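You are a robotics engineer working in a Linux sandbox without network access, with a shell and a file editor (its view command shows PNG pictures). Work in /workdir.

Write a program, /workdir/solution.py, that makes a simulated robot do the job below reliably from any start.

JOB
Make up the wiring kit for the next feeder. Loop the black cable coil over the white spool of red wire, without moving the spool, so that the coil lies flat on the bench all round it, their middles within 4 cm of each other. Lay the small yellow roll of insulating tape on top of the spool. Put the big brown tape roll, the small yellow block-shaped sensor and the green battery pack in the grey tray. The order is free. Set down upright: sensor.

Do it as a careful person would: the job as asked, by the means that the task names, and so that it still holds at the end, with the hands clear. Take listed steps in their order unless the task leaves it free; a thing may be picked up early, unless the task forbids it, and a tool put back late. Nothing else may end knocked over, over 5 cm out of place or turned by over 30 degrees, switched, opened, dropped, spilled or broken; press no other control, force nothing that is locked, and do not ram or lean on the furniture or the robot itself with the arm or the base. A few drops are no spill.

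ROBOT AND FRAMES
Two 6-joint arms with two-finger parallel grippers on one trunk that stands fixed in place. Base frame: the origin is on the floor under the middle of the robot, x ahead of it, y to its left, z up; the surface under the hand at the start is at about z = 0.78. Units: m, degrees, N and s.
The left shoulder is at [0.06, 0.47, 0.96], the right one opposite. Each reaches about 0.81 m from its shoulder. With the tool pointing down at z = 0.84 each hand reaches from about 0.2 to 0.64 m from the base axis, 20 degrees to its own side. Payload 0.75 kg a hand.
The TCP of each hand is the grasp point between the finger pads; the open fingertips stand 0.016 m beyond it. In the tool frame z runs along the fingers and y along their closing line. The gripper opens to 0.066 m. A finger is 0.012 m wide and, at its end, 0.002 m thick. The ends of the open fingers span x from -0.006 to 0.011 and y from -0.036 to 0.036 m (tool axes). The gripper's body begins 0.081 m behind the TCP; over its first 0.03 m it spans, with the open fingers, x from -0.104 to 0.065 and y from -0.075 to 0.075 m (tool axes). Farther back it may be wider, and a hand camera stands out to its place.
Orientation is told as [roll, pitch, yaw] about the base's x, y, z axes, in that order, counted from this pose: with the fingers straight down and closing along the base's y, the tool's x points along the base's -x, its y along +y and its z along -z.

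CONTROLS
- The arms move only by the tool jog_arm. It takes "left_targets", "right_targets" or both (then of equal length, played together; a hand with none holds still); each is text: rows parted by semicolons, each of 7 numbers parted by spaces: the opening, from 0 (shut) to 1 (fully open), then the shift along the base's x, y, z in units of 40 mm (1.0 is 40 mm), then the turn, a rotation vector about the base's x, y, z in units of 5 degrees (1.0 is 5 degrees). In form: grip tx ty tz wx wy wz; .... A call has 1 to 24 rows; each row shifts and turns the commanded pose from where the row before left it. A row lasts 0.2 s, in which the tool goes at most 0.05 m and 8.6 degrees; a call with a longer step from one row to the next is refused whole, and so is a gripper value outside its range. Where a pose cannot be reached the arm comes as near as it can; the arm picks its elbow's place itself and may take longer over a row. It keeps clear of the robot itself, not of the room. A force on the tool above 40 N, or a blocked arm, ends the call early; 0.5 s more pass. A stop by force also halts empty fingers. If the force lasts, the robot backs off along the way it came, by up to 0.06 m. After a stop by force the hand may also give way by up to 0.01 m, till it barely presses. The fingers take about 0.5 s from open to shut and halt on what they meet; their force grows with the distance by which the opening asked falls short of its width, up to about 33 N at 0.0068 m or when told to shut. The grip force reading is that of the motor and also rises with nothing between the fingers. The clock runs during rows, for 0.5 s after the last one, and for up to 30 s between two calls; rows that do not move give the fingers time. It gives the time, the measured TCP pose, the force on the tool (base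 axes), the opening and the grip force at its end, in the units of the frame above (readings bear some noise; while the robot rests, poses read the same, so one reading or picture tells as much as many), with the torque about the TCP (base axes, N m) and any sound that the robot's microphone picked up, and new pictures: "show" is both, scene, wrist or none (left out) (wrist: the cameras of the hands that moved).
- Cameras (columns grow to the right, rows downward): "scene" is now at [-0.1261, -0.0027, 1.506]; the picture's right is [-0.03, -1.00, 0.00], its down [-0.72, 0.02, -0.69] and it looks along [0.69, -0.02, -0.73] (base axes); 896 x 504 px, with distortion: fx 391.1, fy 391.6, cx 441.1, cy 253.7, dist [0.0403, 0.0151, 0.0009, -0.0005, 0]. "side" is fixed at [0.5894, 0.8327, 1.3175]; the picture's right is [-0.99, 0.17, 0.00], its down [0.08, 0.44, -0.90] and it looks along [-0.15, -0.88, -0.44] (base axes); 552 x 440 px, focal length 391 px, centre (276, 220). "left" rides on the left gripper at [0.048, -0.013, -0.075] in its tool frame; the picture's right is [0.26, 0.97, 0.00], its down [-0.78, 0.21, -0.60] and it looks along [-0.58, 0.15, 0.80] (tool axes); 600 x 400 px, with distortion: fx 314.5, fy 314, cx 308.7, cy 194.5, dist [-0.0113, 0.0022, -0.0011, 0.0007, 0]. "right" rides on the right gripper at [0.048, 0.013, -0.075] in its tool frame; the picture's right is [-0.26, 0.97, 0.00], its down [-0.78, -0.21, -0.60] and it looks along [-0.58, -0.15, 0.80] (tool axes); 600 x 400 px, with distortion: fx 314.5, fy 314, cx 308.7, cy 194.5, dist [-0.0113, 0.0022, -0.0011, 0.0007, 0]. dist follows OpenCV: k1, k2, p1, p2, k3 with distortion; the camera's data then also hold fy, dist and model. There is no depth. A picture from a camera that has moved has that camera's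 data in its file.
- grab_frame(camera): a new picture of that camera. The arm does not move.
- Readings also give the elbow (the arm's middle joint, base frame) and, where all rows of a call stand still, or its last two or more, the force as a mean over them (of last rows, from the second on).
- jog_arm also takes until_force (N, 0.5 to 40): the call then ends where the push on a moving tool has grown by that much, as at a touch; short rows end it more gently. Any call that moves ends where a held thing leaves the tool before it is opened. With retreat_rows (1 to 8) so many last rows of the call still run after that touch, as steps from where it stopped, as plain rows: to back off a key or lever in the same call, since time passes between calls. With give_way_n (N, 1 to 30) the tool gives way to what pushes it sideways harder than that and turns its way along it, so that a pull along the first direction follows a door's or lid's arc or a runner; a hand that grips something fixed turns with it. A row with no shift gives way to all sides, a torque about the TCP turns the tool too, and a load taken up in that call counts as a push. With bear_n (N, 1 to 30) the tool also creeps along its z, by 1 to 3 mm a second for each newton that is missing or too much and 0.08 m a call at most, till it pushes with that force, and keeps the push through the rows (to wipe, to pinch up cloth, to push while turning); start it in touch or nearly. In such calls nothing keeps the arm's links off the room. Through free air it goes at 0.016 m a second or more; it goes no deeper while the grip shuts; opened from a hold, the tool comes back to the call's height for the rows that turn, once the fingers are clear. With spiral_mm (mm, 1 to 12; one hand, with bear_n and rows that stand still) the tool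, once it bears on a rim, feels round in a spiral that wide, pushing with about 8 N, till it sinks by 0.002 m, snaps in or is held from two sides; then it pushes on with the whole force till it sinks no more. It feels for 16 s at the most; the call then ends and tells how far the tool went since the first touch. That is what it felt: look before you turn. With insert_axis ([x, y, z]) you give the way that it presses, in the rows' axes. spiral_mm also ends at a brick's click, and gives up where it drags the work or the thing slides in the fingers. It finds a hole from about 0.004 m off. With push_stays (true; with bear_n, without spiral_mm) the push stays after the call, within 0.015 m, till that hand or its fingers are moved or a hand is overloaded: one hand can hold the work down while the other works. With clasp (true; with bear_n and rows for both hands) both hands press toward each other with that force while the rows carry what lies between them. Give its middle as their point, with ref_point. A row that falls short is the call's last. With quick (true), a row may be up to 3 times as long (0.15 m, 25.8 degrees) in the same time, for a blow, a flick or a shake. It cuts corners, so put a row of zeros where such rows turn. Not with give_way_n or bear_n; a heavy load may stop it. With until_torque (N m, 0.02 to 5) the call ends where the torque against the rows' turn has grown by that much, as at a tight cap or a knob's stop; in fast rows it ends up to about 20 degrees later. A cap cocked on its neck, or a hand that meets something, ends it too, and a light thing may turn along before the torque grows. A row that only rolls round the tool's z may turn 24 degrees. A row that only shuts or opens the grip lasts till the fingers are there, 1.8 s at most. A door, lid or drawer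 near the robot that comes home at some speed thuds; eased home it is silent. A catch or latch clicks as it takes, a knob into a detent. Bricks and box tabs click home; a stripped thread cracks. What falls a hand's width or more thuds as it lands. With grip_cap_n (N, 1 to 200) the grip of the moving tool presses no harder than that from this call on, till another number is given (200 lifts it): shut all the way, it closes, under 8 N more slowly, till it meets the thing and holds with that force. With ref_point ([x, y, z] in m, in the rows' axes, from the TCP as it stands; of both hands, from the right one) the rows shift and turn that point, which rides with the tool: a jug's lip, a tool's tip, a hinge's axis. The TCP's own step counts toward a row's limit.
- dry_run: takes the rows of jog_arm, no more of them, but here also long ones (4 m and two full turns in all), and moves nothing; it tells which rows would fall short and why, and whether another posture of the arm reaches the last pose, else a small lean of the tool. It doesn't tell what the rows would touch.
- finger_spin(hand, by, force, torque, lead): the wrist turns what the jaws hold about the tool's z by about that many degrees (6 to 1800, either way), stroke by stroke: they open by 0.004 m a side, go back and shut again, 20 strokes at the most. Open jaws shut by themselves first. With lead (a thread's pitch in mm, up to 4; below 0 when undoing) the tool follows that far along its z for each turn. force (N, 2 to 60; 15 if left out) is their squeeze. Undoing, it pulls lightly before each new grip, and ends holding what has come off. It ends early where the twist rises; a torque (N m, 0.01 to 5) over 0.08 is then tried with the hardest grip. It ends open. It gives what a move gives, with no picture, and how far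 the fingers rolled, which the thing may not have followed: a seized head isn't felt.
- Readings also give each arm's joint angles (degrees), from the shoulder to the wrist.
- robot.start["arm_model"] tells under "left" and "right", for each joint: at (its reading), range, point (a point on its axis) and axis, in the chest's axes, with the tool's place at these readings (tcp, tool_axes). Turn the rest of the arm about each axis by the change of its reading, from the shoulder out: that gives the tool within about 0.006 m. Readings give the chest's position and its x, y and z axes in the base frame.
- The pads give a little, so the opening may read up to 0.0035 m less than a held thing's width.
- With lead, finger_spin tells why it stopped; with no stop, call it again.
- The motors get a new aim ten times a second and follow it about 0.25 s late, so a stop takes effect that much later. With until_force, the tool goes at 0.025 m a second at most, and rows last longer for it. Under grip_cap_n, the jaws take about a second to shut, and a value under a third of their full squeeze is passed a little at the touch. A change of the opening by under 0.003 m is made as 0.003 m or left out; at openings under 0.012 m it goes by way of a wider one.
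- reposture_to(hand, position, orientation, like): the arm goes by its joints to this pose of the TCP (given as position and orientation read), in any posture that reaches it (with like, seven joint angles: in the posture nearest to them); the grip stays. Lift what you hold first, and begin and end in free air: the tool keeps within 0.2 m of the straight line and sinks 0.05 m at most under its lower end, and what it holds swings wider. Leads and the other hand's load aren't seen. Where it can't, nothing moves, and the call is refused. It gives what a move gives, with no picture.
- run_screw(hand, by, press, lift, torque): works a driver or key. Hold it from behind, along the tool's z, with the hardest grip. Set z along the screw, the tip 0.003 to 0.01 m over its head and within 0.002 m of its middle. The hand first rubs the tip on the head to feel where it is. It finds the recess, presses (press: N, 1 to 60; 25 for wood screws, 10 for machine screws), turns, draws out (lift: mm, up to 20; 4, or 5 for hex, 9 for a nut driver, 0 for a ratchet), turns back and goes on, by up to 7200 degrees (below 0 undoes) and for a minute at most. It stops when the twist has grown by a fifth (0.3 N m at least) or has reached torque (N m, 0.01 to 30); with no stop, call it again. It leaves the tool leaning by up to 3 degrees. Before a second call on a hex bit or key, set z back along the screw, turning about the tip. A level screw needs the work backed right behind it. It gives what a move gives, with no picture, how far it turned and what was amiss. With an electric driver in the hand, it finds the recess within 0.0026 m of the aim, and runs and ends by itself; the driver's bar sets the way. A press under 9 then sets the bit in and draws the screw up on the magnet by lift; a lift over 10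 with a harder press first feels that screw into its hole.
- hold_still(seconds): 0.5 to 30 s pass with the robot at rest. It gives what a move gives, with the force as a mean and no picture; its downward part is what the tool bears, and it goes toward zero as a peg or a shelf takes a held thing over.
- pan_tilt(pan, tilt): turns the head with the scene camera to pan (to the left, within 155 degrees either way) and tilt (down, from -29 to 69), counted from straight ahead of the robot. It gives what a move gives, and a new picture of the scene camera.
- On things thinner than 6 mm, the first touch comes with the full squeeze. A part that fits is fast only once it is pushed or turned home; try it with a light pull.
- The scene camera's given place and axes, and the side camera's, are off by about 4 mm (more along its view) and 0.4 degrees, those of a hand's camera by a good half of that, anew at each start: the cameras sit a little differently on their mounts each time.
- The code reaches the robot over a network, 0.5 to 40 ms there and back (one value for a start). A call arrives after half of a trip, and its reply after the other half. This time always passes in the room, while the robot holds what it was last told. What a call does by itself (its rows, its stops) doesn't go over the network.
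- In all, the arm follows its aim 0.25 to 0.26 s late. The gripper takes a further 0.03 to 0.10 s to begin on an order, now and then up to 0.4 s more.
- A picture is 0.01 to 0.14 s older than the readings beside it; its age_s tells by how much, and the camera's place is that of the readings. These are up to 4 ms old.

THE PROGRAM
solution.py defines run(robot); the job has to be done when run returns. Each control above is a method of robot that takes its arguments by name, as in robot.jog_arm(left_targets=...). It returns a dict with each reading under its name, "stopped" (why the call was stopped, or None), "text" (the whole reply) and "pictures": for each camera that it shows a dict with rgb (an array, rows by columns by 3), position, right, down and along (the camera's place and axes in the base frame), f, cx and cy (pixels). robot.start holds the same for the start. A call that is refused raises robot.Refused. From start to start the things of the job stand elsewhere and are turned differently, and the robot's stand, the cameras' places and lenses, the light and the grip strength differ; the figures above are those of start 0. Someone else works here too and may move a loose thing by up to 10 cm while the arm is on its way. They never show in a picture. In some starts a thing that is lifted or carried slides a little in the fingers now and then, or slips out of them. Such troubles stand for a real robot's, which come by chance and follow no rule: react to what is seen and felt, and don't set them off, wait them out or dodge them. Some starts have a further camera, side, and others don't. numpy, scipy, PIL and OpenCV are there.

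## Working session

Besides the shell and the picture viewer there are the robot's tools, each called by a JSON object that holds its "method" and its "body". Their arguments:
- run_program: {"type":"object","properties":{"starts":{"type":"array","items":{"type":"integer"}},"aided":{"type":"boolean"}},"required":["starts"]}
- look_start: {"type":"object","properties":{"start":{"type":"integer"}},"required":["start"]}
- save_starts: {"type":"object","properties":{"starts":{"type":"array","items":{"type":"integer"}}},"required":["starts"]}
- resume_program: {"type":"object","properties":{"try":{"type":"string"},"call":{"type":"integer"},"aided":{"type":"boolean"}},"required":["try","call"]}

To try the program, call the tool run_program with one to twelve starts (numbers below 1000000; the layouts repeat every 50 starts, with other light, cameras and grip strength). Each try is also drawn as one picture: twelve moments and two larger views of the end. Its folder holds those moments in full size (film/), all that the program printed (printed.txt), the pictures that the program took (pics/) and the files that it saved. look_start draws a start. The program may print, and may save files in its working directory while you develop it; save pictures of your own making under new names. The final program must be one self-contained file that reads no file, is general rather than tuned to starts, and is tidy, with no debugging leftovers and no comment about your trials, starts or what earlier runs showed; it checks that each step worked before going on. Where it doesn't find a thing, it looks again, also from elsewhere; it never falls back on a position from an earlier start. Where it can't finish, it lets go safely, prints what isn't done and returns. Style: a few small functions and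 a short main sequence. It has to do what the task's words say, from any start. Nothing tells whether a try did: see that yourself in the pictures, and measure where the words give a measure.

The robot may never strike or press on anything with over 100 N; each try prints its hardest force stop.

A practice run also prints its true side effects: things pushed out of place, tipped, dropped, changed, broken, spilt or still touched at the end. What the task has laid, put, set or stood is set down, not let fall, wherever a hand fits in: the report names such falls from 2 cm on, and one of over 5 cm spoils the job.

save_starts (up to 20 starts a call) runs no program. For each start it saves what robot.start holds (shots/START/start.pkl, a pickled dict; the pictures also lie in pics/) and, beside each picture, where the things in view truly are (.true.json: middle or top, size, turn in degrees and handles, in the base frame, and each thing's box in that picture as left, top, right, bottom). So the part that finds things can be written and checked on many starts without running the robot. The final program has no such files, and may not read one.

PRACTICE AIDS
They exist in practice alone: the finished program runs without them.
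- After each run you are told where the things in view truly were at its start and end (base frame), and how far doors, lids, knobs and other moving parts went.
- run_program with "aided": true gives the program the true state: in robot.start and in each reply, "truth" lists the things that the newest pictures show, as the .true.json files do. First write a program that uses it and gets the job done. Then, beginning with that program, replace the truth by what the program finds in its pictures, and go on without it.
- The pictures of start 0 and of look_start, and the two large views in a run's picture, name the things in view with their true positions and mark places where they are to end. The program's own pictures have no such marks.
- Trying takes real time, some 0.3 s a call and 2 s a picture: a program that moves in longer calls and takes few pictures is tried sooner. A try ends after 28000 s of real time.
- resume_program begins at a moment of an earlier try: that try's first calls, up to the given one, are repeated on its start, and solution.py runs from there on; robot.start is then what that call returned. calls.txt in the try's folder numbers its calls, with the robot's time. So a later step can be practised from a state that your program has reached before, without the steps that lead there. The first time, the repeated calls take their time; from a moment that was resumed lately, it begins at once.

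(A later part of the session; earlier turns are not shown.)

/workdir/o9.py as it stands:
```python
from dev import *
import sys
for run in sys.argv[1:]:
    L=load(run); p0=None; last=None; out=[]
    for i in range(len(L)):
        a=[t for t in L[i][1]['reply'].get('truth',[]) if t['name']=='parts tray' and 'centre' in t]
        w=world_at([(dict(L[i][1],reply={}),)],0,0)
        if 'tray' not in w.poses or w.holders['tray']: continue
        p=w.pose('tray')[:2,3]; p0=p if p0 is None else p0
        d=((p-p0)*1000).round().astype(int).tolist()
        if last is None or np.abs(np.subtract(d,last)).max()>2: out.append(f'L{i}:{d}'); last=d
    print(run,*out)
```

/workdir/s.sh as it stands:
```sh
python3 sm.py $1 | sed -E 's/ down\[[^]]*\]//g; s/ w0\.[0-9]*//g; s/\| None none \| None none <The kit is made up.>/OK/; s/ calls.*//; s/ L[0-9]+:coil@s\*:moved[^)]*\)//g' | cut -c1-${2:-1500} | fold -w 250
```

```bash
cd /workdir && cat src/d_build.py src/e_world.py src/f_find.py
```

```text
# ---------------------------------------------------------------- the robot's build

SIDES = ("left", "right")
SHOULDERS = {"left": np.array([0.06, 0.47, 0.96]), "right": np.array([0.06, -0.47, 0.96])}
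UPPER_ARM, FOREARM, HAND, FULL_OPENING = 0.30594, 0.3, 0.1997, 0.066
FINGERS_DOWN = np.diag([-1.0, 1.0, -1.0])
FLANGE = np.array([[0.0, 0, 1], [0, 1, 0], [-1, 0, 0]])
# Joints: bearing of the arm, rise of the upper arm, bend of the elbow, then the wrist's roll, pitch and spin.
JOINTS_LOW, JOINTS_HIGH = np.array([-150, 12, 36, -150, 10, -165]), np.array([150, 150, 155, 150, 120, 165])
# Cross-sections of a finger and of its knuckle: z, least x, greatest x, thickness.
FINGER = [(0.016, -0.0017, 0.0085, 0.001), (-0.022, -0.0095, 0.0165, 0.0157), (-0.06, -0.02, 0.0255, 0.025)]
PAD, FINGERTIP = np.array([0.0034, 0, 0.004]), np.array([0.0034, 0, 0.016])
KNUCKLE = [(-0.0445, 0.0, 0.027, 0.045), (-0.06, 0.0, 0.029, 0.045)]
DECK = np.column_stack(grid(np.linspace(0.05, 0.15, 8), np.linspace(-0.2, 0.2, 12), BENCH))
DECK_COLOUR, FINGER_COLOUR = (1.05, 1, 0.96), (0.96, 1, 0.895)


def elbow_and_wrist(side, joints):
    upper, fore = turn("ZY", joints[..., 0], -joints[..., 1]), turn("ZY", joints[..., 0], joints[..., 2] - joints[..., 1])
    elbow = SHOULDERS[side] + UPPER_ARM * upper[..., 0]
    return elbow, rigid(elbow + FOREARM * fore[..., 0], fore)


def tool_at(side, joints):
    wrist = elbow_and_wrist(side, joints)[1]
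    rotation = wrist[..., :3, :3] @ turn("XYX", *np.moveaxis(joints[..., 3:], -1, 0)) @ FLANGE
    return rigid(wrist[..., :3, 3] + HAND * rotation[..., 2], rotation)


def joints_for(side, tool):
    wrist = tool[..., :3, 3] - HAND * tool[..., :3, 2] - SHOULDERS[side]
    bend = np.arccos(np.clip((np.sum(wrist**2, -1) - UPPER_ARM**2 - FOREARM**2) / (2 * UPPER_ARM * FOREARM), -1, 1))
    rise = np.arcsin(unit(wrist)[..., 2]) + np.arctan2(FOREARM * np.sin(bend), UPPER_ARM + FOREARM * np.cos(bend))
    rest = np.swapaxes(turn("ZY", bearing(wrist), np.degrees(bend - rise)), -1, -2) @ tool[..., :3, :3] @ FLANGE.T
    return np.degrees(np.stack([np.radians(bearing(wrist)), rise, bend, np.arctan2(rest[..., 1, 0], -rest[..., 2, 0]),
                                np.arccos(np.clip(rest[..., 0, 0], -1, 1)), np.arctan2(rest[..., 0, 1], rest[..., 0, 2])], -1))


def joint_margin(joints):
    return np.minimum(joints - JOINTS_LOW, JOINTS_HIGH - joints).min(-1)


def read_pose(reply, side):
    return rigid(reply[side + "_position"], turn("ZYX", *reply[side + "_orientation"][::-1]) @ FINGERS_DOWN)


def finger_sections(sections, width, sign):
    return [oblong((high - low) / 2, thickness / 2, z) + [(high + low) / 2, sign * (width + thickness) / 2, 0]
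            for z, low, high, thickness in sections]


def fingertips(width):
    """The front half of both fingers, as a shape in the tool frame."""
    parts = []
    for sign in (-1, 1):
        tip, root = finger_sections(FINGER[:2], width, sign)
        parts.append([(loop, DARK) for loop in (np.tile(root.mean(0), (4, 1)), root, tip, np.tile(tip.mean(0), (4, 1)))])
    return Shape(*parts)


def finger_corners(tool, width):
    """Corners of the convex parts that hide things from the hand's own camera."""
    return [apply(tool, np.vstack(finger_sections(sections, width, sign)))
            for sections in (FINGER, KNUCKLE) for sign in (-1, 1)]


def arm_corners(side, tool, width):
    """Corners of the convex parts of an arm that hide things from the head camera."""
    elbow, wrist = elbow_and_wrist(side, joints_for(side, tool))
    cube = np.array(list(itertools.product((-1, 1), repeat=3)))
    links = [np.vstack([start + 0.03 * cube, end + 0.03 * cube])
             for start, end in ((SHOULDERS[side], elbow), (elbow, wrist[:3, 3]))]
    body = [cube * [0.045, 0.08, 0.025] + [0.015, 0, -0.085], cube * [0.06, 0.035, 0.065] + [-0.015, 0, -0.16]]
    return links + [apply(tool, corners) for corners in body] + finger_corners(tool, width)


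# ---------------------------------------------------------------- knowing

OFFSET_DOUBT = np.diag([1.3, 0.6, 0.6, 3, 1.3, 2.7])**2


class World:
    """One Kalman filter for the things' poses, the arms' joint offsets and the errors of the camera mounts."""

    def __init__(self, reply):
        self.reply = reply
        blocks = [*SIDES, *(camera + " camera" for camera in (*SIDES, "scene")), *SHAPES]
        self.slots = {block: slice(6 * k, 6 * k + 6) for k, block in enumerate(blocks)}
        self.state, self.covariance = np.zeros(6 * len(blocks)), np.zeros((6 * len(blocks),) * 2)
        self.poses, self.holders, self.casts = {}, {}, {}
        self.seen_from_head, self.disturbed, self.fallen = set(), set(), set()
        for side in SIDES:
            self.loosen(side, OFFSET_DOUBT)
            self.loosen(side + " camera", doubt(0.0022, 0.0022, 0.25, 0.25))
        self.loosen("scene camera", doubt(0.004, 0.006, 0.4, 0.4))

    def loosen(self, block, covariance):
        self.covariance[self.slots[block], self.slots[block]] += covariance

    def assume(self, name, pose, covariance, holder=None):
        """Starts a thing afresh; the pose of a held thing is given in the tool frame."""
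        slot = self.slots[name]
        self.covariance[slot], self.covariance[:, slot], self.state[slot] = 0, 0, 0
        self.loosen(name, covariance)
        self.poses[name], self.holders[name] = pose, holder
        self.seen_from_head.discard(name)

    def forget(self, name):
        self.poses.pop(name, None)
        self.holders.pop(name, None)
        self.disturbed.add(name)

    def offsets(self, side):
        return self.state[self.slots[side]]

    def width(self, side):
        return self.reply[side + "_gripper_width"]

    def tool(self, side, state=None):
        """Where a hand truly is."""
        state = self.state if state is None else state
        return tool_at(side, joints_for(side, read_pose(self.reply, side)) + state[self.slots[side]])

    def pose(self, name, state=None):
        """Where a thing, or the fingers of a hand, truly are."""
        state = self.state if state is None else state
        if name in SIDES:
            return self.tool(name, state)
        if name not in self.poses:
            raise Setback(f"the {name} is lost from sight")
        pose = stepped(self.poses[name], state[self.slots[name]])
        return self.tool(self.holders[name], state) @ pose if self.holders[name] else pose

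    def layout(self):
        return {name: self.pose(name) for name in self.poses}

    def camera(self, camera, state=None):
        state = self.state if state is None else state
        picture = self.reply["pictures"][camera]
        axes = Rotation.from_matrix(np.column_stack([picture[key] for key in ("right", "down", "along")])).as_matrix()
        pose = rigid(picture["position"], axes) @ stepped(np.eye(4), state[self.slots[camera + " camera"]])
        return self.tool(camera, state) @ inverse(read_pose(self.reply, camera)) @ pose if camera in SIDES else pose

    def others(self, name):
        return [(SHAPES[other], self.pose(other)) for other in self.poses if other != name]

    def view(self, camera, masked=True):
        view = View(self.reply["pictures"][camera], camera, self.casts.get(camera, 1))
        self.aim(view, masked)
        return view

    def aim(self, view, masked=True):
        """Gives a view of the latest reply the camera's best known place."""
        if view.name in SIDES:
            parts = finger_corners(self.tool(view.name), self.width(view.name))
        else:
            parts = [corners for side in SIDES for corners in arm_corners(side, self.tool(side), self.width(side))]
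        view.set_camera(self.camera(view.name), parts if masked else [])

    def expectation(self, view, name):
        """How a thing's pose in a view depends on the state, and the covariance of that pose."""
        pose, slopes = self.pose(name), np.zeros((6, len(self.state)))
        for block in {name, view.name + " camera", view.name, self.holders.get(name)} & set(self.slots):
            for k in range(len(self.state))[self.slots[block]]:
                state = self.state.copy()
                state[k] += 1e-5
                apparent = view.camera @ inverse(self.camera(view.name, state)) @ self.pose(name, state)
                slopes[:, k] = step_between(pose, apparent) / 1e-5
        if view.name in (name, self.holders.get(name)):
            play = doubt(0.0005, 0.0005, 0.3, 0.3)
        else:
            play = doubt(0.0012, 0.0012, 0.4, 0.4)
        return slopes, slopes @ self.covariance @ slopes.T + play

    def learn(self, view, name, shape, start, least_match, spans=(4, 3, 2, 2)):
        """Fits a thing to a view from the start pose on, and takes the result into the filter."""
        slopes, covariance = self.expectation(view, name)
        expected, information = self.pose(name), inverse(covariance)
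        sighting = fit(view, shape, start, information, [] if name in SIDES else self.others(name), spans, expected)
        if sighting.match >= least_match:
            gain = self.covariance @ slopes.T @ information
            self.state += gain @ step_between(expected, sighting.pose)
            self.covariance -= gain @ (covariance - inverse(information + sighting.information)) @ gain.T
            self.aim(view)
            if view.name == "scene":
                self.seen_from_head.add(name)
        return sighting

    def calibrate_colours(self, camera):
        """Finds a camera's colour cast from the robot's own grey parts in its picture."""
        view = self.view(camera)
        if camera in SIDES:
            cast = view.image[cv2.erode(1 - view.clear, np.ones((25, 25)), borderValue=0) > 0].mean(0) / FINGER_COLOUR
        else:
            cast = np.median(view.image[view.nearest(view.project(DECK))], 0) / DECK_COLOUR
        self.casts[camera] = np.clip(cast / cast.mean(), 0.8, 1.25)**0.75

    def calibrate_hand_camera(self, side):
        """Finds the camera's place on the hand from the fingertips in its picture."""
        view = self.view(side, masked=False)
        return self.learn(view, side, fingertips(self.width(side)), self.tool(side), 0.15, (24, 16, 10, 6, 4, 3, 2))


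# ---------------------------------------------------------------- finding

SEARCH_ORDER = ("spool", "coil", "roll", "tape", "tray", "stamp", "battery", "sensor")
BENCH_TILES = [(x, y) for x in (0.27, 0.47, 0.67) for y in (-0.5, -0.3, -0.1, 0.1, 0.3, 0.5)]
MAY_TOPPLE = ("sensor", "battery", "roll", "tape")
LEAST_MATCH, FAIR_MATCH, GOOD_MATCH, SURE_MATCH = 0.25, 0.36, 0.45, 0.6
WIDE_DOUBT, LEANING_DOUBT = doubt(0.02, 0.004, 0.6, 20), doubt(0.02, 0.005, 10, 20)


def lies_round(name, pose):
    """Whether a thing looks the same however it is turned on the bench."""
    return name in ROUND and abs(pose[2, 2]) > 0.7


def in_tray(world, pose):
    return "tray" in world.poses and outside_rectangle((inverse(world.pose("tray")) @ pose)[:2, 3], TRAY_INSIDE) < 0


def support_level(world, name, pose):
    """Height of what a thing at this place rests on."""
    if name == "tape" and "spool" in world.poses and apart(pose, world.pose("spool")) < 0.045:
        return BENCH + SPOOL_HEIGHT
    return BENCH + TRAY_FLOOR * (name != "tray" and in_tray(world, pose))


def middle_of(name, pose):
    return apply(pose, UP[None] * BULKS[name][4] / 2)[0]


def centred(name, pose, place=(0, 0)):
    """The pose shifted so that the thing's middle is over a place."""
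    return shifted(pose, np.r_[place - middle_of(name, pose)[:2], 0])


def lowered(name, rotation, place, level):
    """The pose with this rotation that has a thing's middle over a place and its lowest point at a level."""
    return centred(name, rigid(UP * (level - (SHAPES[name].corners @ rotation[2]).min()), rotation), place)


def set_on(name, pose, level):
    """The pose turned to rest on its lowest face, at this level."""
    sides = np.vstack([pose[:3, :3].T, -pose[:3, :3].T])
    rotation = Rotation.align_vectors([UP], [sides[sides[:, 2].argmax()]])[0].as_matrix() @ pose[:3, :3]
    return lowered(name, rotation, middle_of(name, pose)[:2], level)


def is_level(pose):
    return np.abs(pose[2, :3]).max() > np.cos(np.radians(8))


def leans(world, name, pose, slack=0.005):
    """Whether a thing at this pose is tipped, with its overhanging side on another thing."""
    points, middle = apply(pose, SHAPES[name].points), middle_of(name, pose)
    foot = points[points[:, 2] < points[:, 2].min() + 0.003].mean(0)
    overhang = points[(points - middle)[:, :2] @ (middle - foot)[:2] >= 0]
    return not is_level(pose) and abs(clearance(obstacles_for(world.layout(), name), overhang)) < slack


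def overlaps(world, name, pose):
    """Whether a thing could not be at this pose for the others; a box is not looked for within a ring."""
    _, _, inside, outside, height, _ = BULKS[name]
    core = circle(max(outside - inside, 0) / 2, height / 2, 16 * (name in MAY_TOPPLE))
    points, middle = apply(pose, np.vstack([SHAPES[name].points, core])), rigid(middle_of(name, pose))
    return any(distance_to(other, place, points).min() < -0.0055
               or (name in BOXES and lies_round(other, place) and apart(middle, place) < BULKS[other][3] + 0.006)
               for other, place in world.layout().items() if other != name)


def quality(sighting):
    return sighting.match * min(1, sighting.shown / 0.4)


def fits_near(world, view, name, guess, covariance, yaws):
    """The best fits within 2 cm of a guess."""
    others, shape = world.others(name), SHAPES[name]
    starts = [pose for _, pose in search(view, shape, guess, 0.02, [0] if lies_round(name, guess) else yaws, others, 2)]
    return [fit(view, shape, pose, inverse(covariance), others, view.spans[-6:]) for pose in starts]


def all_rests(world, name, pose):
    """A thing at the same place on each of its faces."""
    place, level = middle_of(name, pose)[:2], support_level(world, name, pose)
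    rotations = turn("XY", (0, 90, -90, 0, 0, 180), (0, 0, 0, 90, -90, 0))[:3 if name in ROUND else 6]
    return [centred(name, set_on(name, rigid(rotation=rotation), level), place) for rotation in rotations]


def all_leans(world, name, pose):
    """A thing at the same place, tipped in all the ways in which it may lean on another."""
    place, level = middle_of(name, pose)[:2], support_level(world, name, pose)
    ways, angles = grid(np.arange(0, 360, 45), (12, 24, 36))
    poses = [lowered(name, tip @ pose[:3, :3], place, level) for tip in turn("ZYZ", ways, angles, -ways)]
    return [each for each in poses if leans(world, name, each, 0.015)]


def ranked_fits(world, view, name, guesses, covariance, yaws):
    """The fits near the guesses that are clear of the other things, the best first."""
    sightings = [each for guess in guesses for each in fits_near(world, view, name, guess, covariance, yaws)]
    return sorted((each for each in sightings if not overlaps(world, name, each.pose)), key=quality, reverse=True)


def best_anywhere(world, view, name, guesses, covariance, may_lean=False):
    """The best fit within 11 cm of any of the guesses; a disturbed thing may have toppled, if it fits clearly better so."""
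    yaws = [0] if lies_round(name, guesses[0]) else np.arange(0, 180, 15 if name == "tray" or view.name in SIDES else 36)
    found = [entry for guess in guesses for entry in search(view, SHAPES[name], guess, 0.11, yaws, count=4)]
    poses = [pose for _, pose in sorted(found, key=lambda entry: -entry[0])]
    free = [pose for pose in poses if not overlaps(world, name, pose)][:5]
    plain = next(iter(ranked_fits(world, view, name, free, covariance, np.arange(-45, 46, 15))), Sighting(guesses[0]))
    if name not in BASES or name not in world.disturbed or quality(plain) > 0.65:
        return plain
    rests = [each for pose in poses[:2] if name in MAY_TOPPLE for each in all_rests(world, name, pose)]
    fallen = ranked_fits(world, view, name, rests, covariance, YAWS[:12])
    if may_lean and max(map(quality, [plain, *fallen])) < 0.56:
        tipped = [each for pose in poses[:2] + [each.pose for each in fallen[:3]] for each in all_leans(world, name, pose)]
        fallen += [each for each in ranked_fits(world, view, name, tipped, LEANING_DOUBT, (-30, 0, 30)) if leans(world, name, each.pose)]
    return max([plain, *fallen], key=lambda each: quality(each) + 0.1 * (each is plain))


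def start_afresh(world, view, name, sighting):
    pose = set_on(name, sighting.pose, support_level(world, name, sighting.pose))
    if name in BASES and leans(world, name, sighting.pose):
        world.assume(name, sighting.pose, LEANING_DOUBT)
    else:
        world.assume(name, pose, doubt(0.02, 0.0005, 0.3, 0.1 if lies_round(name, pose) else 20))
    world.learn(view, name, SHAPES[name], sighting.pose, LEAST_MATCH)


def find(world, view, name, least=FAIR_MATCH):
    """Searches the whole bench for a thing, takes it in if it fits at least so well, and tells how well it does."""
    guesses = [standing(x, y, BENCH) for x, y in BENCH_TILES]
    if name == "tape" and "spool" in world.poses:
        guesses.append(shifted(world.pose("spool"), UP * SPOOL_HEIGHT))
    sighting = best_anywhere(world, view, name, guesses, WIDE_DOUBT, may_lean=True)
    if quality(sighting) >= least:
        start_afresh(world, view, name, sighting)
    return quality(sighting)


def share_in_sight(world, view, name):
    """The share of a thing's outline that a view should show."""
    outline = Outline(view, SHAPES[name], world.pose(name), world.others(name))
    return outline.weight @ view.clear[view.nearest(outline.pixels)] / outline.whole


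def change(name, before, after):
    """The step between two poses of a thing, leaving out what does not show."""
    step = step_between(before, after)
    step[3:] -= before[:3, 2] * (before[:3, 2] @ step[3:]) * (name in ROUND)
    return step


def likely_poses(expected, covariance, count):
    """The expected pose and, if it is uncertain by more than 8 mm, so many that are drawn round it."""
    steps = np.random.default_rng(0).multivariate_normal(np.zeros(6), covariance, count * (np.trace(covariance[:3, :3]) > 0.008**2))
    return [expected, *(stepped(expected, step) for step in steps)]


def likeliest(name, sightings, expected, covariance, loose):
    """The best of the fits that were made with the loose covariance, and whether it is a surprise; a surprise has to fit better."""
    def surprise(sighting):
        step, spread = change(name, expected, sighting.pose), inverse(inverse(loose) + sighting.information)
        return min(step @ inverse(covariance + spread) @ step / 30, 1)

    best = max(sightings, key=lambda sighting: quality(sighting) - 0.18 * surprise(sighting))
    return best, surprise(best) == 1


def verdict(name, before, after):
    step = change(name, before, after)
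    return "moved" if np.linalg.norm(step[:3]) > 0.009 or np.degrees(np.linalg.norm(step[3:])) > 9 else "there"


def track(world, view, name):
    """Follows a thing that stands somewhere: 'there', 'moved', 'gone' or 'hidden'."""
    expected, share = world.pose(name), share_in_sight(world, view, name)
    if share < 0.25 or (view.name in SIDES and np.linalg.norm(expected[:3, 3] - view.eye) > 0.3):
        return "hidden"
    covariance = world.expectation(view, name)[1]
    loose = covariance + doubt(0.015, 0, 0, 15)
    sightings = [fit(view, SHAPES[name], start, inverse(loose), world.others(name), view.spans, expected)
                 for start in likely_poses(expected, covariance, 12 * (view.name in SIDES))]
    sightings += fits_near(world, view, name, expected, loose, (-12, 0, 12))
    if max(each.match for each in sightings) < (GOOD_MATCH if share > 0.75 else LEAST_MATCH):
        sightings.append(best_anywhere(world, view, name, [expected], loose))
    sighting, surprising = likeliest(name, sightings, expected, covariance, loose)
    if quality(sighting) < FAIR_MATCH if surprising else sighting.match < LEAST_MATCH:
        return "gone" if sightings[0].match < 0.2 * ramp(share, 0.33, 0.55) else "hidden"
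    if surprising:
        start_afresh(world, view, name, sighting)
        return verdict(name, expected, sighting.pose)
    if view.name in SIDES or name not in world.seen_from_head:
        world.learn(view, name, SHAPES[name], sighting.pose, LEAST_MATCH)
    return "there"


def way_up_in_doubt(world, name, watched):
    """Whether this is a sensor that seems to have toppled, or one that is about to be taken once more."""
    return (name == "sensor" and name in world.disturbed and not world.holders[name]
            and (name == watched or tilt_of(world.pose(name)) > 60))


def check_way_up(world, view, name):
    """Tells from the colours of its faces whether a thing rests on the face it is thought to: 'there' or 'moved'."""
    expected, others = world.pose(name), world.others(name)

    def merit(sighting):
        return quality(sighting) * paint_match(view, SHAPES[name], sighting.pose, others)**2

    present = fit(view, SHAPES[name], expected, inverse(WIDE_DOUBT), others, view.spans[-3:])
    best = max((sighting for rest in all_rests(world, name, expected)
                for sighting in fits_near(world, view, name, rest, WIDE_DOUBT, YAWS[:12])), key=merit)
    if best.shown < 0.6 or merit(best) < merit(present) + 0.07:
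        return "there"
    start_afresh(world, view, name, best)
    return verdict(name, expected, best.pose)


def grip_doubt(held, scale):
    """Covariance of a thing in the fingers: it slides along the pads and pivots between them."""
    lever = np.eye(6)
    lever[:3, 3:] = np.cross(np.eye(3), held[:3, 3]).T
    return lever @ np.diag(np.r_[0.002, 0.0007, 0.002, np.radians([2.5, 3, 2.5])] * scale)**2 @ lever.T


def slips(held, rises, pivots, slides):
    """Poses that a thing may slip to in the fingers, and how far off each is, with a millimetre as a degree.

    Anything may pivot between the pads and slide along them; the coil's far side may also rise or sink.
    """
    rises, pivots, slides = grid(rises, pivots, slides)
    tangent = unit(np.cross(held[:3, 2], PAD - held[:3, 3]))
    rotations = turn("Y", pivots) @ Rotation.from_rotvec(np.radians(rises)[:, None] * tangent).as_matrix()
    return rigid(PAD + slides[:, None] * UP, rotations) @ shifted(held, -PAD), np.linalg.norm([rises, pivots, slides * 1000], axis=0)


def track_held(world, view, name):
    """Follows a thing in the fingers with the hand's camera: 'there', 'moved' or 'hidden'."""
    if view.name == "scene" or name == "coil":
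        return "hidden"
    side, expected, covariance = world.holders[name], world.pose(name), world.expectation(view, name)[1]
    tool = world.tool(side)
    held, axes = inverse(tool) @ expected, np.kron(np.eye(2), tool[:3, :3])
    loose = covariance + axes @ grip_doubt(held, 4) @ axes.T

    def fit_from(pose):
        return fit(view, SHAPES[name], pose, inverse(loose), world.others(name), view.spans)

    sightings = [fit_from(expected)]
    if sightings[0].match < 0.6 or sightings[0].shown < 0.2:
        sightings += map(fit_from, tool @ slips(held, 0, (-36, -18, 0, 18, 36), (0.002, 0.012))[0])
    sighting, surprising = likeliest(name, sightings, expected, covariance, loose)
    if sighting.match < LEAST_MATCH or sighting.shown < 0.15:
        return "hidden"
    if surprising:
        held = inverse(tool) @ sighting.pose
        world.assume(name, held, grip_doubt(held, 2.5), side)
    world.learn(view, name, SHAPES[name], sighting.pose, LEAST_MATCH)
    return verdict(name, expected, sighting.pose)


def coil_contrast(view, poses):
    """For each pose of the coil: how much blacker the picture is just within its outline than just beyond it."""
    middles = apply(poses, circle(COIL_MIDDLE, 0.025, 96))
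    across = unit(np.cross(np.roll(middles, 1, 1) - np.roll(middles, -1, 1), middles - view.eye))
    inside, outside = (view.nearest(view.project(np.hstack([middles + across * radius, middles - across * radius])))
                       for radius in (COIL_TUBE - 0.0055, COIL_TUBE + 0.0055))
    free = view.clear[inside] * view.clear[outside]
    return np.sum(free * (view.colours[BLACK][inside] - view.colours[BLACK][outside]), 1) / (free.sum(1) + 10)


def track_held_coil(world, head_view, hand_view):
    """Follows the coil as it sags and pivots in the fingers: 'there' or 'moved'."""
    side, expected = world.holders["coil"], world.pose("coil")
    tool = world.tool(side)
    poses, sizes = slips(inverse(tool) @ expected, np.arange(-84, 85, 3), np.arange(-45, 46, 3), np.arange(-0.008, 0.013, 0.004))
    best = np.argmax(coil_contrast(head_view, tool @ poses) + coil_contrast(hand_view, tool @ poses) - 0.1 * ramp(sizes, 0, 15))
    if sizes[best] > 5:
        world.assume("coil", poses[best], grip_doubt(poses[best], 1.5), side)
    world.learn(head_view, "coil", SHAPES["coil"], world.pose("coil"), LEAST_MATCH)
    return verdict("coil", expected, world.pose("coil"))


def take_in(world, side, watched):
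    """Brings all things up to date from the head's and a hand's picture; tells what was seen of each.

    A thing counts as there if either camera says so, but the watched one must not be missed by the hand's camera.
    """
    views = world.view("scene"), world.view(side)
    news = {"coil": track_held_coil(world, *views)} if world.holders.get("coil") == side else {}
    for view in views:
        world.aim(view)
        for name in [name for name in SEARCH_ORDER if name in world.poses]:
            seen = track_held(world, view, name) if world.holders[name] else track(world, view, name)
            if view.name == side and seen in ("there", "moved") and way_up_in_doubt(world, name, watched):
                seen = "moved" if check_way_up(world, view, name) == "moved" else seen
            if (name, view.name, seen) == (watched, side, "gone"):
                news[name] = seen
            news[name] = max(seen, news.get(name, seen), key=("hidden", "gone", "there", "moved").index)
    return news
```

```bash
cd /workdir && ./s.sh 035 700; python3 o9.py 035 2>&1 | tail -15
```

```text
== 035_start111 | tape r1.5 t-0 | coil r2.6 t-0 sag19 | roll r3.1 t28 L20:roll@r*:moved0.46/0.3e(2,4,-7 tilt 7/1) {c95 miss -1.7 -0.6 -7.7} | NUDGE l2.5 t35 | sensor l0.9 t23 | battery l2.8 t-30 OK <cpu 121
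== 035_start112 | tray l3.4 t20 | tape r1.5 t-0 | coil r2.6 t-0 sag25 | roll l3.5 t35 L25:roll@l*:moved0.44/0.3e(3,-2,-3 tilt 4/3) | NUDGE l1.5 t35 | sensor l2.6 t38 | battery l2.0 t23 OK <cpu 139
== 035_start113 | tape r1.5 t-0 | coil r2.7 t-8 sag20 | roll l1.5 t28 | sensor l0.5 t7 | battery l2.0 t22 L36:batt@l*:moved0.49/0.8e(9,0,-3,-1d tilt 8/1) OK <cpu 108
== 035_start114 | tape r1.5 t-0 | coil r2.5 t-8 !! 51 (right): the held thing left the tool [] L13:coil@s:found0.30/1.0 L13:coil@l:found0.08/0.8 L13:coil@l:found0.23/0.3 L13:coil@l:found0.13/0.9 L13:coil@l:found0.27/1.0 L13:coil@r:found0.15/0.4 L13:c
oil@r:found0.32/0.7 L13:coil@r:found0.50/0.5e(-1,4,-31 tilt 0/17) L13:coil@r:found0.25/0.6e(-1,4,-31 tilt 0/17) | coil r2.7 t-0 L15:coil@r:gone0.24/0.7e(-1,5,-31 tilt 0/17) L16:coil@r:gone0.07/0.7e(-2,2,-31 tilt 0/17) sag18 | roll l2.4 t35 | sensor l
1.6 t22 | battery l2.4 t15 OK <cpu 155
== 035_start115 | tape r1.5 t-0 | coil r2.7 t8 sag8 | roll l1.7 t28 | sensor l1.1 t-0 | battery l0.9 t-7 OK <cpu 109
== 035_start116 | tape r3.2 t28 | coil r2.4 t-0 sag15 | roll l1.8 t28 L19:roll@s:moved0.81/1.0e(-1,4,0) <the roll (moved)> | roll l1.6 t28 L23:roll@l*:moved0.48/0.3e(1,6,6 tilt 6/1) | sensor l0.6 t7 | battery l2.3 t-15 {c191 miss 0.2 -0.8 6.3} OK <cp
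u 116
== 035_start117 | tray l0.2 t10 | tape r1.5 t-0 | coil r2.8 t-0 sag14 | roll l1.2 t20 | sensor l0.3 t7 | battery l1.7 t23 OK <cpu 120
== 035_start118 | tape r1.5 t-0 | coil r2.2 t-0 sag17 | roll l1.9 t28 | sensor l1.2 t15 | battery l2.9 t15 OK <cpu 115
== 035_start119 | tape r1.8 t-0 | coil r2.8 t-8 sag14 <the coil (moved)> sag17 | roll l1.2 t20 | sensor l0.4 t15 | battery l1.7 t15 OK <cpu 121
== 035_start120 | tape r1.5 t-0 | coil r2.7 t-0 sag15 | roll l1.8 t28 | NUDGE l0.4 t20 | sensor l1.3 t0 | battery l1.0 t15 OK <cpu 140
== 035_start121 | tape r1.5 t-0 | coil r2.6 t8 sag27 | roll l1.1 t20 !! 82 (left): the held thing left the tool [] L20:roll@s:found0.82/1.0e(3,2,0) | roll l1.1 t20 | sensor l0.5 t7 | battery l0.6 t8 OK <cpu 123
== 035_start122 | tray l1.7 t20 | tape r1.5 t-0 | coil r2.7 t-8 sag15 | roll l3.1 t28 | NUDGE l2.2 t28 | sensor l2.6 t-23 | battery l1.3 t23 OK <cpu 135
Traceback (most recent call last):
  File "/workdir/o9.py", line 4, in <module>
    L=load(run); p0=None; last=None; out=[]
  File "/workdir/dev.py", line 21, in load
    L=pickle.load(open(glob.glob(f'/workdir/runs/{run}/log.pkl')[0],'rb')); return L
                       ~~~~~~~~~~~~~~~~~~~~~~~~~~~~~~~~~~~~~~~~~^^^
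IndexError: list index out of range
```

```bash
cd /workdir && cat src/g_plan.py
```

```text
# ---------------------------------------------------------------- planning

TILTS = (-20, -10, 0, 10, 20, 28, 35, 42, 48)
ROOM_TO_TAKE, ROOM_TO_LEAVE, RUN_UP, COIL_LEAN = 0.022, 0.009, 0.014, 8
RISES = {"coil": 0.105, "tape": 0.035, "tray": 0.045}
Plan = collections.namedtuple("Plan", "cost side grasp width goal")
Goals = collections.namedtuple("Goals", "poses costs")
NO_PLAN = Plan(np.inf, None, None, None, None)


def shortfall(value, wanted, least):
    """A cost that is 0 from the wanted value up, 4 at the least value and endless below that."""
    return np.where(value < least, np.inf, 4 * ramp(value, wanted, least)**2)


def pinches(points, rotations):
    return rigid(points - rotations @ PAD, rotations)


def box_grasps(name):
    """Grasps across the narrow sides of a box, from all round."""
    half_x, half_y, _, _, height, _ = BULKS[name]
    grasps, widths = [], []
    for axes, width in ((np.eye(3), 2 * half_y), (turn("Z", 90), 2 * half_x), (turn("X", 90), height)):
        if width < 0.055:
            flips, tilts, backs = grid((0, 180), np.arange(0, 360, 7.5), (0.005, 0.01) if name == "sensor" else 0.01)
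            rotations = axes @ turn("ZY", flips, tilts) @ FINGERS_DOWN
            grasps.append(pinches(UP * height / 2 - rotations[..., 2] * backs[:, None], rotations))
            widths += [width] * len(tilts)
    return np.concatenate(grasps), np.array(widths)


def wall_grasps(name):
    """Grasps of a ring's or the tray's wall, all the way round."""
    if name == "tray":
        spots = [(x, y, 0.021, 0) for x in np.linspace(-0.07, 0.07, 7) for y in (-0.068, 0.068)]
        spots, width = np.array(spots + [(x, y, 0.021, 90) for x in (-0.098, 0.098) for y in (-0.04, -0.02, 0, 0.02, 0.04)]), 0.005
    else:
        _, _, inside, outside, _, _ = BULKS[name]
        height = {"roll": 0.04, "tape": 0.017, "coil": 0.021}[name]
        spots, width = np.c_[circle((outside - inside) / 2, height, len(YAWS)), YAWS + 90], outside + inside
    spot, flips, tilts = grid(range(len(spots)), (0, 180), {"coil": (-8, 0, 8), "roll": TILTS[:-2]}.get(name, TILTS))
    leans = np.where(flips, -COIL_LEAN, COIL_LEAN) * (name == "coil")
    rotations = turn("ZYX", spots[spot, 3] + flips, -tilts, leans) @ FINGERS_DOWN
    return pinches(spots[spot, :3] + rotations[..., 2] * 0.016 * (name == "roll"), rotations), np.full(len(spot), width)


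def grasps_of(name):
    """Tool poses in a thing's frame, and how wide the thing is at each."""
    return box_grasps(name) if name in BOXES else wall_grasps(name)


def hand_points(opening):
    """Points on the fingers and on the gripper's body, in the tool frame."""
    fingers = []
    for sign in (-1, 1):
        tip, middle, root = finger_sections(FINGER, opening, sign)
        loops = np.vstack([np.linspace(tip, middle, 4), np.linspace(middle, root, 3)[1:]])
        fingers.append(loops.reshape(-1, 3))
    front = np.column_stack(grid(np.linspace(-0.104, 0.065, 6), np.linspace(-0.075, 0.075, 7), -0.081))
    flanks = np.column_stack(grid((-0.104, 0.065), np.linspace(-0.075, 0.075, 5), (-0.111, -0.14)))
    camera = np.column_stack(grid(0.055, (-0.03, 0, 0.03), -0.068))
    return np.vstack(fingers), np.vstack([front, flanks, camera])


def footprint(name, rest):
    """Points that cover a thing as seen from above, a little over its foot."""
    hull = cv2.convexHull(apply(rest, SHAPES[name].corners)[:, :2].astype(np.float32))[:, 0]
    ends = zip(hull, np.roll(hull, 1, 0))
    rim = np.vstack([np.linspace(a, b, int(np.linalg.norm(b - a) / 0.008) + 1, endpoint=False) for a, b in ends])
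    rings = [rim] + [rim.mean(0) + (rim[::3] - rim.mean(0)) * k for k in (0.8, 0.58, 0.25)[:2 if name == "coil" else 3]]
    return np.pad(np.vstack(rings), ((0, 0), (0, 1)), constant_values=0.018)


def clearance(obstacles, points):
    distances = [distance_to(name, pose, points).min(-1) for name, pose in obstacles]
    return np.min([np.ones(points.shape[:-2]), *distances], axis=0)


def obstacles_for(layout, name):
    return [(other, pose) for other, pose in layout.items() if other != name]


def viewpoint(tools, distance):
    """Back along the fingers, from where the hand's camera shows what they are about to take."""
    return shifted(tools, tools[..., :3, 0] * 0.008 - tools[..., :3, 2] * distance)


def reach_cost(side, tools, *others):
    """How awkward tool poses are, together with the other poses that go with them."""
    leaning = ((180 - tilt_of(tools)) / 45)**2 + 2 * np.maximum(tools[:, 2, 0], 0)**2
    return leaning + 0.4 * shortfall(joint_margin(joints_for(side, np.stack([tools, *others]))).min(0), 14, 0)


def crowding_cost(obstacles, tools, openings):
    """How near the hand comes to the bench, to other things and to the robot's trunk at these tool poses."""
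    cost = np.zeros(len(tools))
    for opening in np.unique(openings):
        chosen = openings == opening
        fingers, body = (apply(tools[chosen], points) for points in hand_points(opening))
        cost[chosen] = (shortfall(clearance(obstacles, fingers), 0.011, 0.001)
                        + shortfall(fingers[..., 2].min(-1) - BENCH, 0.004, 0.002)
                        + shortfall(np.minimum(clearance(obstacles, body), body[..., 2].min(-1) - BENCH - 0.01), 0.025, 0.002)
                        + shortfall(body[..., 0].min(-1), 0.16, 0.125))
    return cost


def taking_cost(obstacles, side, tools, widths):
    costs = reach_cost(side, tools, shifted(tools, UP * 0.05), viewpoint(tools, 0.11))
    usable = np.isfinite(costs)
    costs[usable] += crowding_cost(obstacles, tools[usable], np.minimum(widths[usable] + ROOM_TO_TAKE, FULL_OPENING))
    return costs


def best_placing(layout, name, side, grasps, widths, costs, goals, arrivals=None):
    """The best pairing of one of the grasps with one of the goals; the tool may arrive elsewhere than it ends."""
    grasp, goal = grid(np.flatnonzero(np.isfinite(costs)), np.flatnonzero(np.isfinite(goals.costs)))
    if not len(grasp):
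        return NO_PLAN
    tools = goals.poses[goal] @ grasps[grasp]
    hovers = shifted(tools if arrivals is None else goals.poses[goal] @ arrivals[grasp], UP * RISES.get(name, 0.065))
    total = costs[grasp] + goals.costs[goal] + reach_cost(side, tools, hovers)
    total += np.sum(((joints_for(side, tools) - joints_for(side, layout[name] @ grasps)[grasp]) / 200)**2, -1)
    plan = NO_PLAN
    for batch in np.array_split(np.argsort(total), len(total) // 1500 + 1)[:8]:
        if total[batch[0]] + 1 < plan.cost:
            total[batch] += crowding_cost(obstacles_for(layout, name), tools[batch], widths[grasp[batch]] + ROOM_TO_LEAVE)
            k = batch[total[batch].argmin()]
            plan = best_of(plan, Plan(total[k], side, grasps[grasp[k]], widths[grasp[k]], goals.poses[goal[k]]))
    return plan


def best_of(*plans):
    return min(plans, key=lambda plan: plan.cost)


def plan_move(layout, name, goals, holds=None):
    """The best hand, grasp and goal for a thing that stands somewhere."""
    grasps, widths = holds or grasps_of(name)
    costs = {side: taking_cost(obstacles_for(layout, name), side, layout[name] @ grasps, widths) for side in SIDES}
    return best_of(*(best_placing(layout, name, side, grasps, widths, costs[side], goals) for side in SIDES))


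def cheapest(poses, costs, groups, count):
    """The cheapest few goals of each group."""
    kept = np.concatenate([np.flatnonzero(groups == group)[np.argsort(costs[groups == group])[:count]]
                           for group in np.unique(groups)])
    kept = kept[np.isfinite(costs[kept])]
    return Goals(poses[kept], costs[kept])


def varied(goals, variants, costs=0):
    """Each goal with each of the variants, which are poses in the goal's own frame."""
    return Goals((goals.poses[:, None] @ variants).reshape(-1, 4, 4), (goals.costs[:, None] + costs + np.zeros(len(variants))).ravel())


def resting(name, pose):
    """A thing at the origin, resting on the face that is lowest in this pose."""
    rest = set_on(name, rigid((0, 0, 0), pose[:3, :3]), 0)
    level = rest[:3, 0] if abs(rest[2, 0]) < 0.5 else rest[:3, 2]
    return standing(0, 0, 0, -bearing(level)) @ centred(name, rest)


def bench_goals(layout, name, rest):
    """Free places on the bench, where both arms are at ease."""
    x, y = grid(np.arange(0.29, 0.5, 0.025), np.arange(-0.33, 0.34, 0.03))
    places = standing(x, y, BENCH)
    obstacles = obstacles_for(layout, name) + [("coil", layout["spool"])] * ("spool" in layout and name != "coil")
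    rim = footprint(name, rest)
    rim = np.vstack([rim, circle(np.linalg.norm(rim[:, :2], axis=1).max(), 0.018)])
    costs = shortfall(clearance(obstacles, apply(places, rim)), 0.04, 0.006) + apart(places, layout[name])
    return varied(cheapest(places, costs, np.round(y / 0.15), 5), standing(0, 0, 0, YAWS) @ rest)


def stopover_goals(layout, name, goals):
    """Places on the bench from which one of the hands brings a thing to its goals with ease."""
    (grasps, widths), rest = grasps_of(name), resting(name, layout[name])
    on_bench = crowding_cost([], shifted(rest, [0.5, 0, BENCH]) @ grasps, widths)
    last = best_of(*(best_placing(layout, name, side, grasps, widths, on_bench, goals) for side in SIDES))
    poses, costs = bench_goals(layout, name, rest)
    if last.goal is None:
        return Goals(poses, costs + np.inf)
    widths = np.full(len(poses), last.width)
    return Goals(poses, costs + taking_cost(obstacles_for(layout, name), last.side, poses @ last.grasp, widths) + last.cost + 2)


def loading_shoulder(tray):
    return SHOULDERS["left" if tray[1, 3] > -0.005 else "right"]


def roll_berth(tray):
    """The roll's place in the tray's frame: at the end that is farther from the arm that loads it."""
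    shoulder = apply(inverse(tray), loading_shoulder(tray)[None])[0]
    return standing(-0.039 * np.sign(shoulder[0]), 0, TRAY_FLOOR)


def tray_goals(layout, name, packed):
    """Free places in the tray that leave room for what is still to come."""
    tray, berth = layout["tray"], roll_berth(layout["tray"])
    rest = resting(name, layout[name] if name == "battery" else np.eye(4))
    obstacles = [(other, pose) for other, pose in obstacles_for(layout, name) if apart(pose, tray) < 0.12]
    if name != "roll":
        obstacles.append(("berth", layout["roll"] if "roll" in packed else tray @ berth))
    x, y, yaws = grid(np.arange(-0.08, 0.081, 0.004), np.arange(-0.048, 0.049, 0.004), 0 if name in ROUND else YAWS[:12])
    places = tray @ standing(x, y, TRAY_FLOOR, yaws)
    costs = shortfall(clearance(obstacles, apply(places, footprint(name, rest))), 0.011, 0.002)
    if name == "roll":
        costs += np.interp(np.abs(x - berth[0, 3]), (0, 0.012, 0.09), (0, 1.5, 2.5)) * (len(packed) < 2)
    elif not {"sensor", "battery"} & set(packed):
        costs += ramp(np.abs(y), 0.045 if name == "sensor" else 0.03, 0.01) * 3
    groups, count, turns = (np.round(x / 0.012), 8, YAWS) if name in ROUND else (yaws, 30, np.array([0, 180]))
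    return varied(cheapest(places, costs, groups, count), standing(0, 0, 0, turns) @ rest)


def plan_nudge(layout):
    """The plan to push the roll on to its berth with the shut fingertips, if it stands short of it."""
    roll, tray = layout["roll"], layout["tray"]
    way = tray[:3, 0] * (roll_berth(tray) - inverse(tray) @ roll)[0, 3]
    if np.linalg.norm(way) < 0.011:
        return NO_PLAN
    rotations = turn("ZY", *grid(YAWS, np.negative(TILTS))) @ FINGERS_DOWN
    rotations = rotations[rotations[..., 2] @ way >= 0]
    tools = rigid(roll[:3, 3] - unit(way) * (0.052 + RUN_UP) + UP * 0.034 - rotations @ FINGERTIP, rotations)
    goals = Goals(shifted(roll, way + unit(way) * RUN_UP)[None], np.zeros(1))
    return plan_move(layout, "roll", goals, (inverse(roll) @ tools, np.zeros(len(tools))))


def spool_top_goals(layout):
    return Goals(standing(*layout["spool"][:2, 3], BENCH + SPOOL_HEIGHT, YAWS), np.zeros(len(YAWS)))


def round_spool_goals(layout):
    x, y = grid(*[np.arange(-0.012, 0.013, 0.004)] * 2)
    places = standing(layout["spool"][0, 3] + x, layout["spool"][1, 3] + y, BENCH)
    others = [(name, pose) for name, pose in obstacles_for(layout, "coil") if apart(pose, layout["spool"]) > 0.04]
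    costs = (shortfall(clearance(others, apply(places, footprint("coil", np.eye(4)))), 0.008, 0.001)
             + shortfall(0.017 - np.hypot(x, y), 0.017, 0.004))
    heights, yaws = grid((0, 0.008, 0.016), YAWS)
    return varied(cheapest(places, costs, 0 * x, 16), standing(0, 0, heights, yaws), heights * 100)


def tray_trouble(layout, trays):
    """What it costs to leave the tray at these poses: it may be in the coil's way, or far from the arm that loads it."""
    gap = distance_to("coil", layout["spool"], apply(trays, footprint("tray", np.eye(4)))).min(-1)
    far = np.linalg.norm((trays @ roll_berth(layout["tray"]))[..., :2, 3] - loading_shoulder(layout["tray"])[:2], axis=-1)
    return (np.maximum(0.008 - gap, 0) / 0.005)**2 + (np.maximum(far - 0.675, 0) / 0.02)**2


def tray_shift_goals(layout):
    """Places for the tray that are still well within its own place."""
    home = layout["tray"]
    x, y, yaws = grid(*[np.arange(-0.04, 0.041, 0.005)] * 2, np.arange(-20, 21, 5))
    trays = standing(home[0, 3] + x, home[1, 3] + y, BENCH, yaw_of(home) + yaws)
    room = clearance(obstacles_for(layout, "tray"), apply(trays, footprint("tray", np.eye(4))))
    costs = (tray_trouble(layout, trays) + shortfall(0.0395 - np.hypot(x, y), 0.0395, 0) / 4 + (yaws / 25)**2
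             + shortfall(room, 0.012, 0.003))
    return cheapest(trays, costs, yaws, 8)


KIT, OTHER_BOX = ("roll", "sensor", "battery"), {"sensor": "battery", "battery": "sensor"}
BASES = {"tape": "spool", "coil": "spool", "roll": "tray", "sensor": "tray", "battery": "tray"}


def is_in_place(layout, name):
    if not {name, BASES[name]} <= set(layout):
        return False
    pose, base = layout[name], layout[BASES[name]]
    foot = apply(pose, SHAPES[name].corners)[:, 2].min() - BENCH
    if name == "tape":
        return apart(pose, base) < 0.02 and abs(foot - SPOOL_HEIGHT) < 0.01
    if name == "coil":
        return apart(pose, base) < 0.028 and foot < 0.01 and tilt_of(pose) < 6
    inside = outside_rectangle(apply(inverse(base) @ pose, SHAPES[name].corners)[:, :2], TRAY_INSIDE).max() < 0.004
    return inside and foot < 0.014 and is_level(pose) and not is_toppled(layout, name)


def is_toppled(layout, name):
    return name == "sensor" and tilt_of(layout[name]) > 60


def goals_for(layout, name):
    """Where a thing is to go next; a sensor that lies is first stood up on the bench, a quarter turn at a time."""
    if is_toppled(layout, name):
        goals = bench_goals(layout, name, resting(name, rigid(rotation=turn("X", 90 * (tilt_of(layout[name]) > 135)))))
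        leans = np.array([[0, 16, -16, 0, 0], [0, 0, 0, 16, -16]])
        return varied(goals, rigid(UP * 0.004 * leans.any(0)[:, None], turn("XY", *leans)), leans.any(0))
    if name in KIT:
        return tray_goals(layout, name, [other for other in KIT if other != name and is_in_place(layout, other)])
    return spool_top_goals(layout) if name == "tape" else round_spool_goals(layout)


def plan_box(layout, name, goals, plan_to, worst=15):
    """Of the plans for each side of the tray and each way round, the one that leaves the other box the easiest way in."""
    def total(plan):
        after = {**layout, name: plan.goal}
        return np.inf if plan.goal is None else plan.cost + min(best_route(after, OTHER_BOX[name], plan_move).cost, worst)

    local = inverse(layout["tray"]) @ goals.poses
    groups = 2 * (local[:, 1, 3] > 0) + (np.abs(local[:, 0, 0]) > 0.7)
    plans = [plan_to(layout, name, Goals(goals.poses, np.where(groups == group, goals.costs, np.inf))) for group in range(4)]
    return min([NO_PLAN, *plans], key=total)


def best_route(layout, name, plan_to):
    """The plan to a thing's goal or, where that is too awkward, to a stopover on the bench."""
    if not {name, BASES[name]} <= set(layout):
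        return NO_PLAN
    goals = goals_for(layout, name)
    if OTHER_BOX.get(name) in layout and not is_in_place(layout, OTHER_BOX[name]) and not is_toppled(layout, name):
        direct = plan_box(layout, name, goals, plan_to)
    else:
        direct = plan_to(layout, name, goals)
    return direct if direct.cost < 7 else best_of(direct, plan_to(layout, name, stopover_goals(layout, name, goals)))
```

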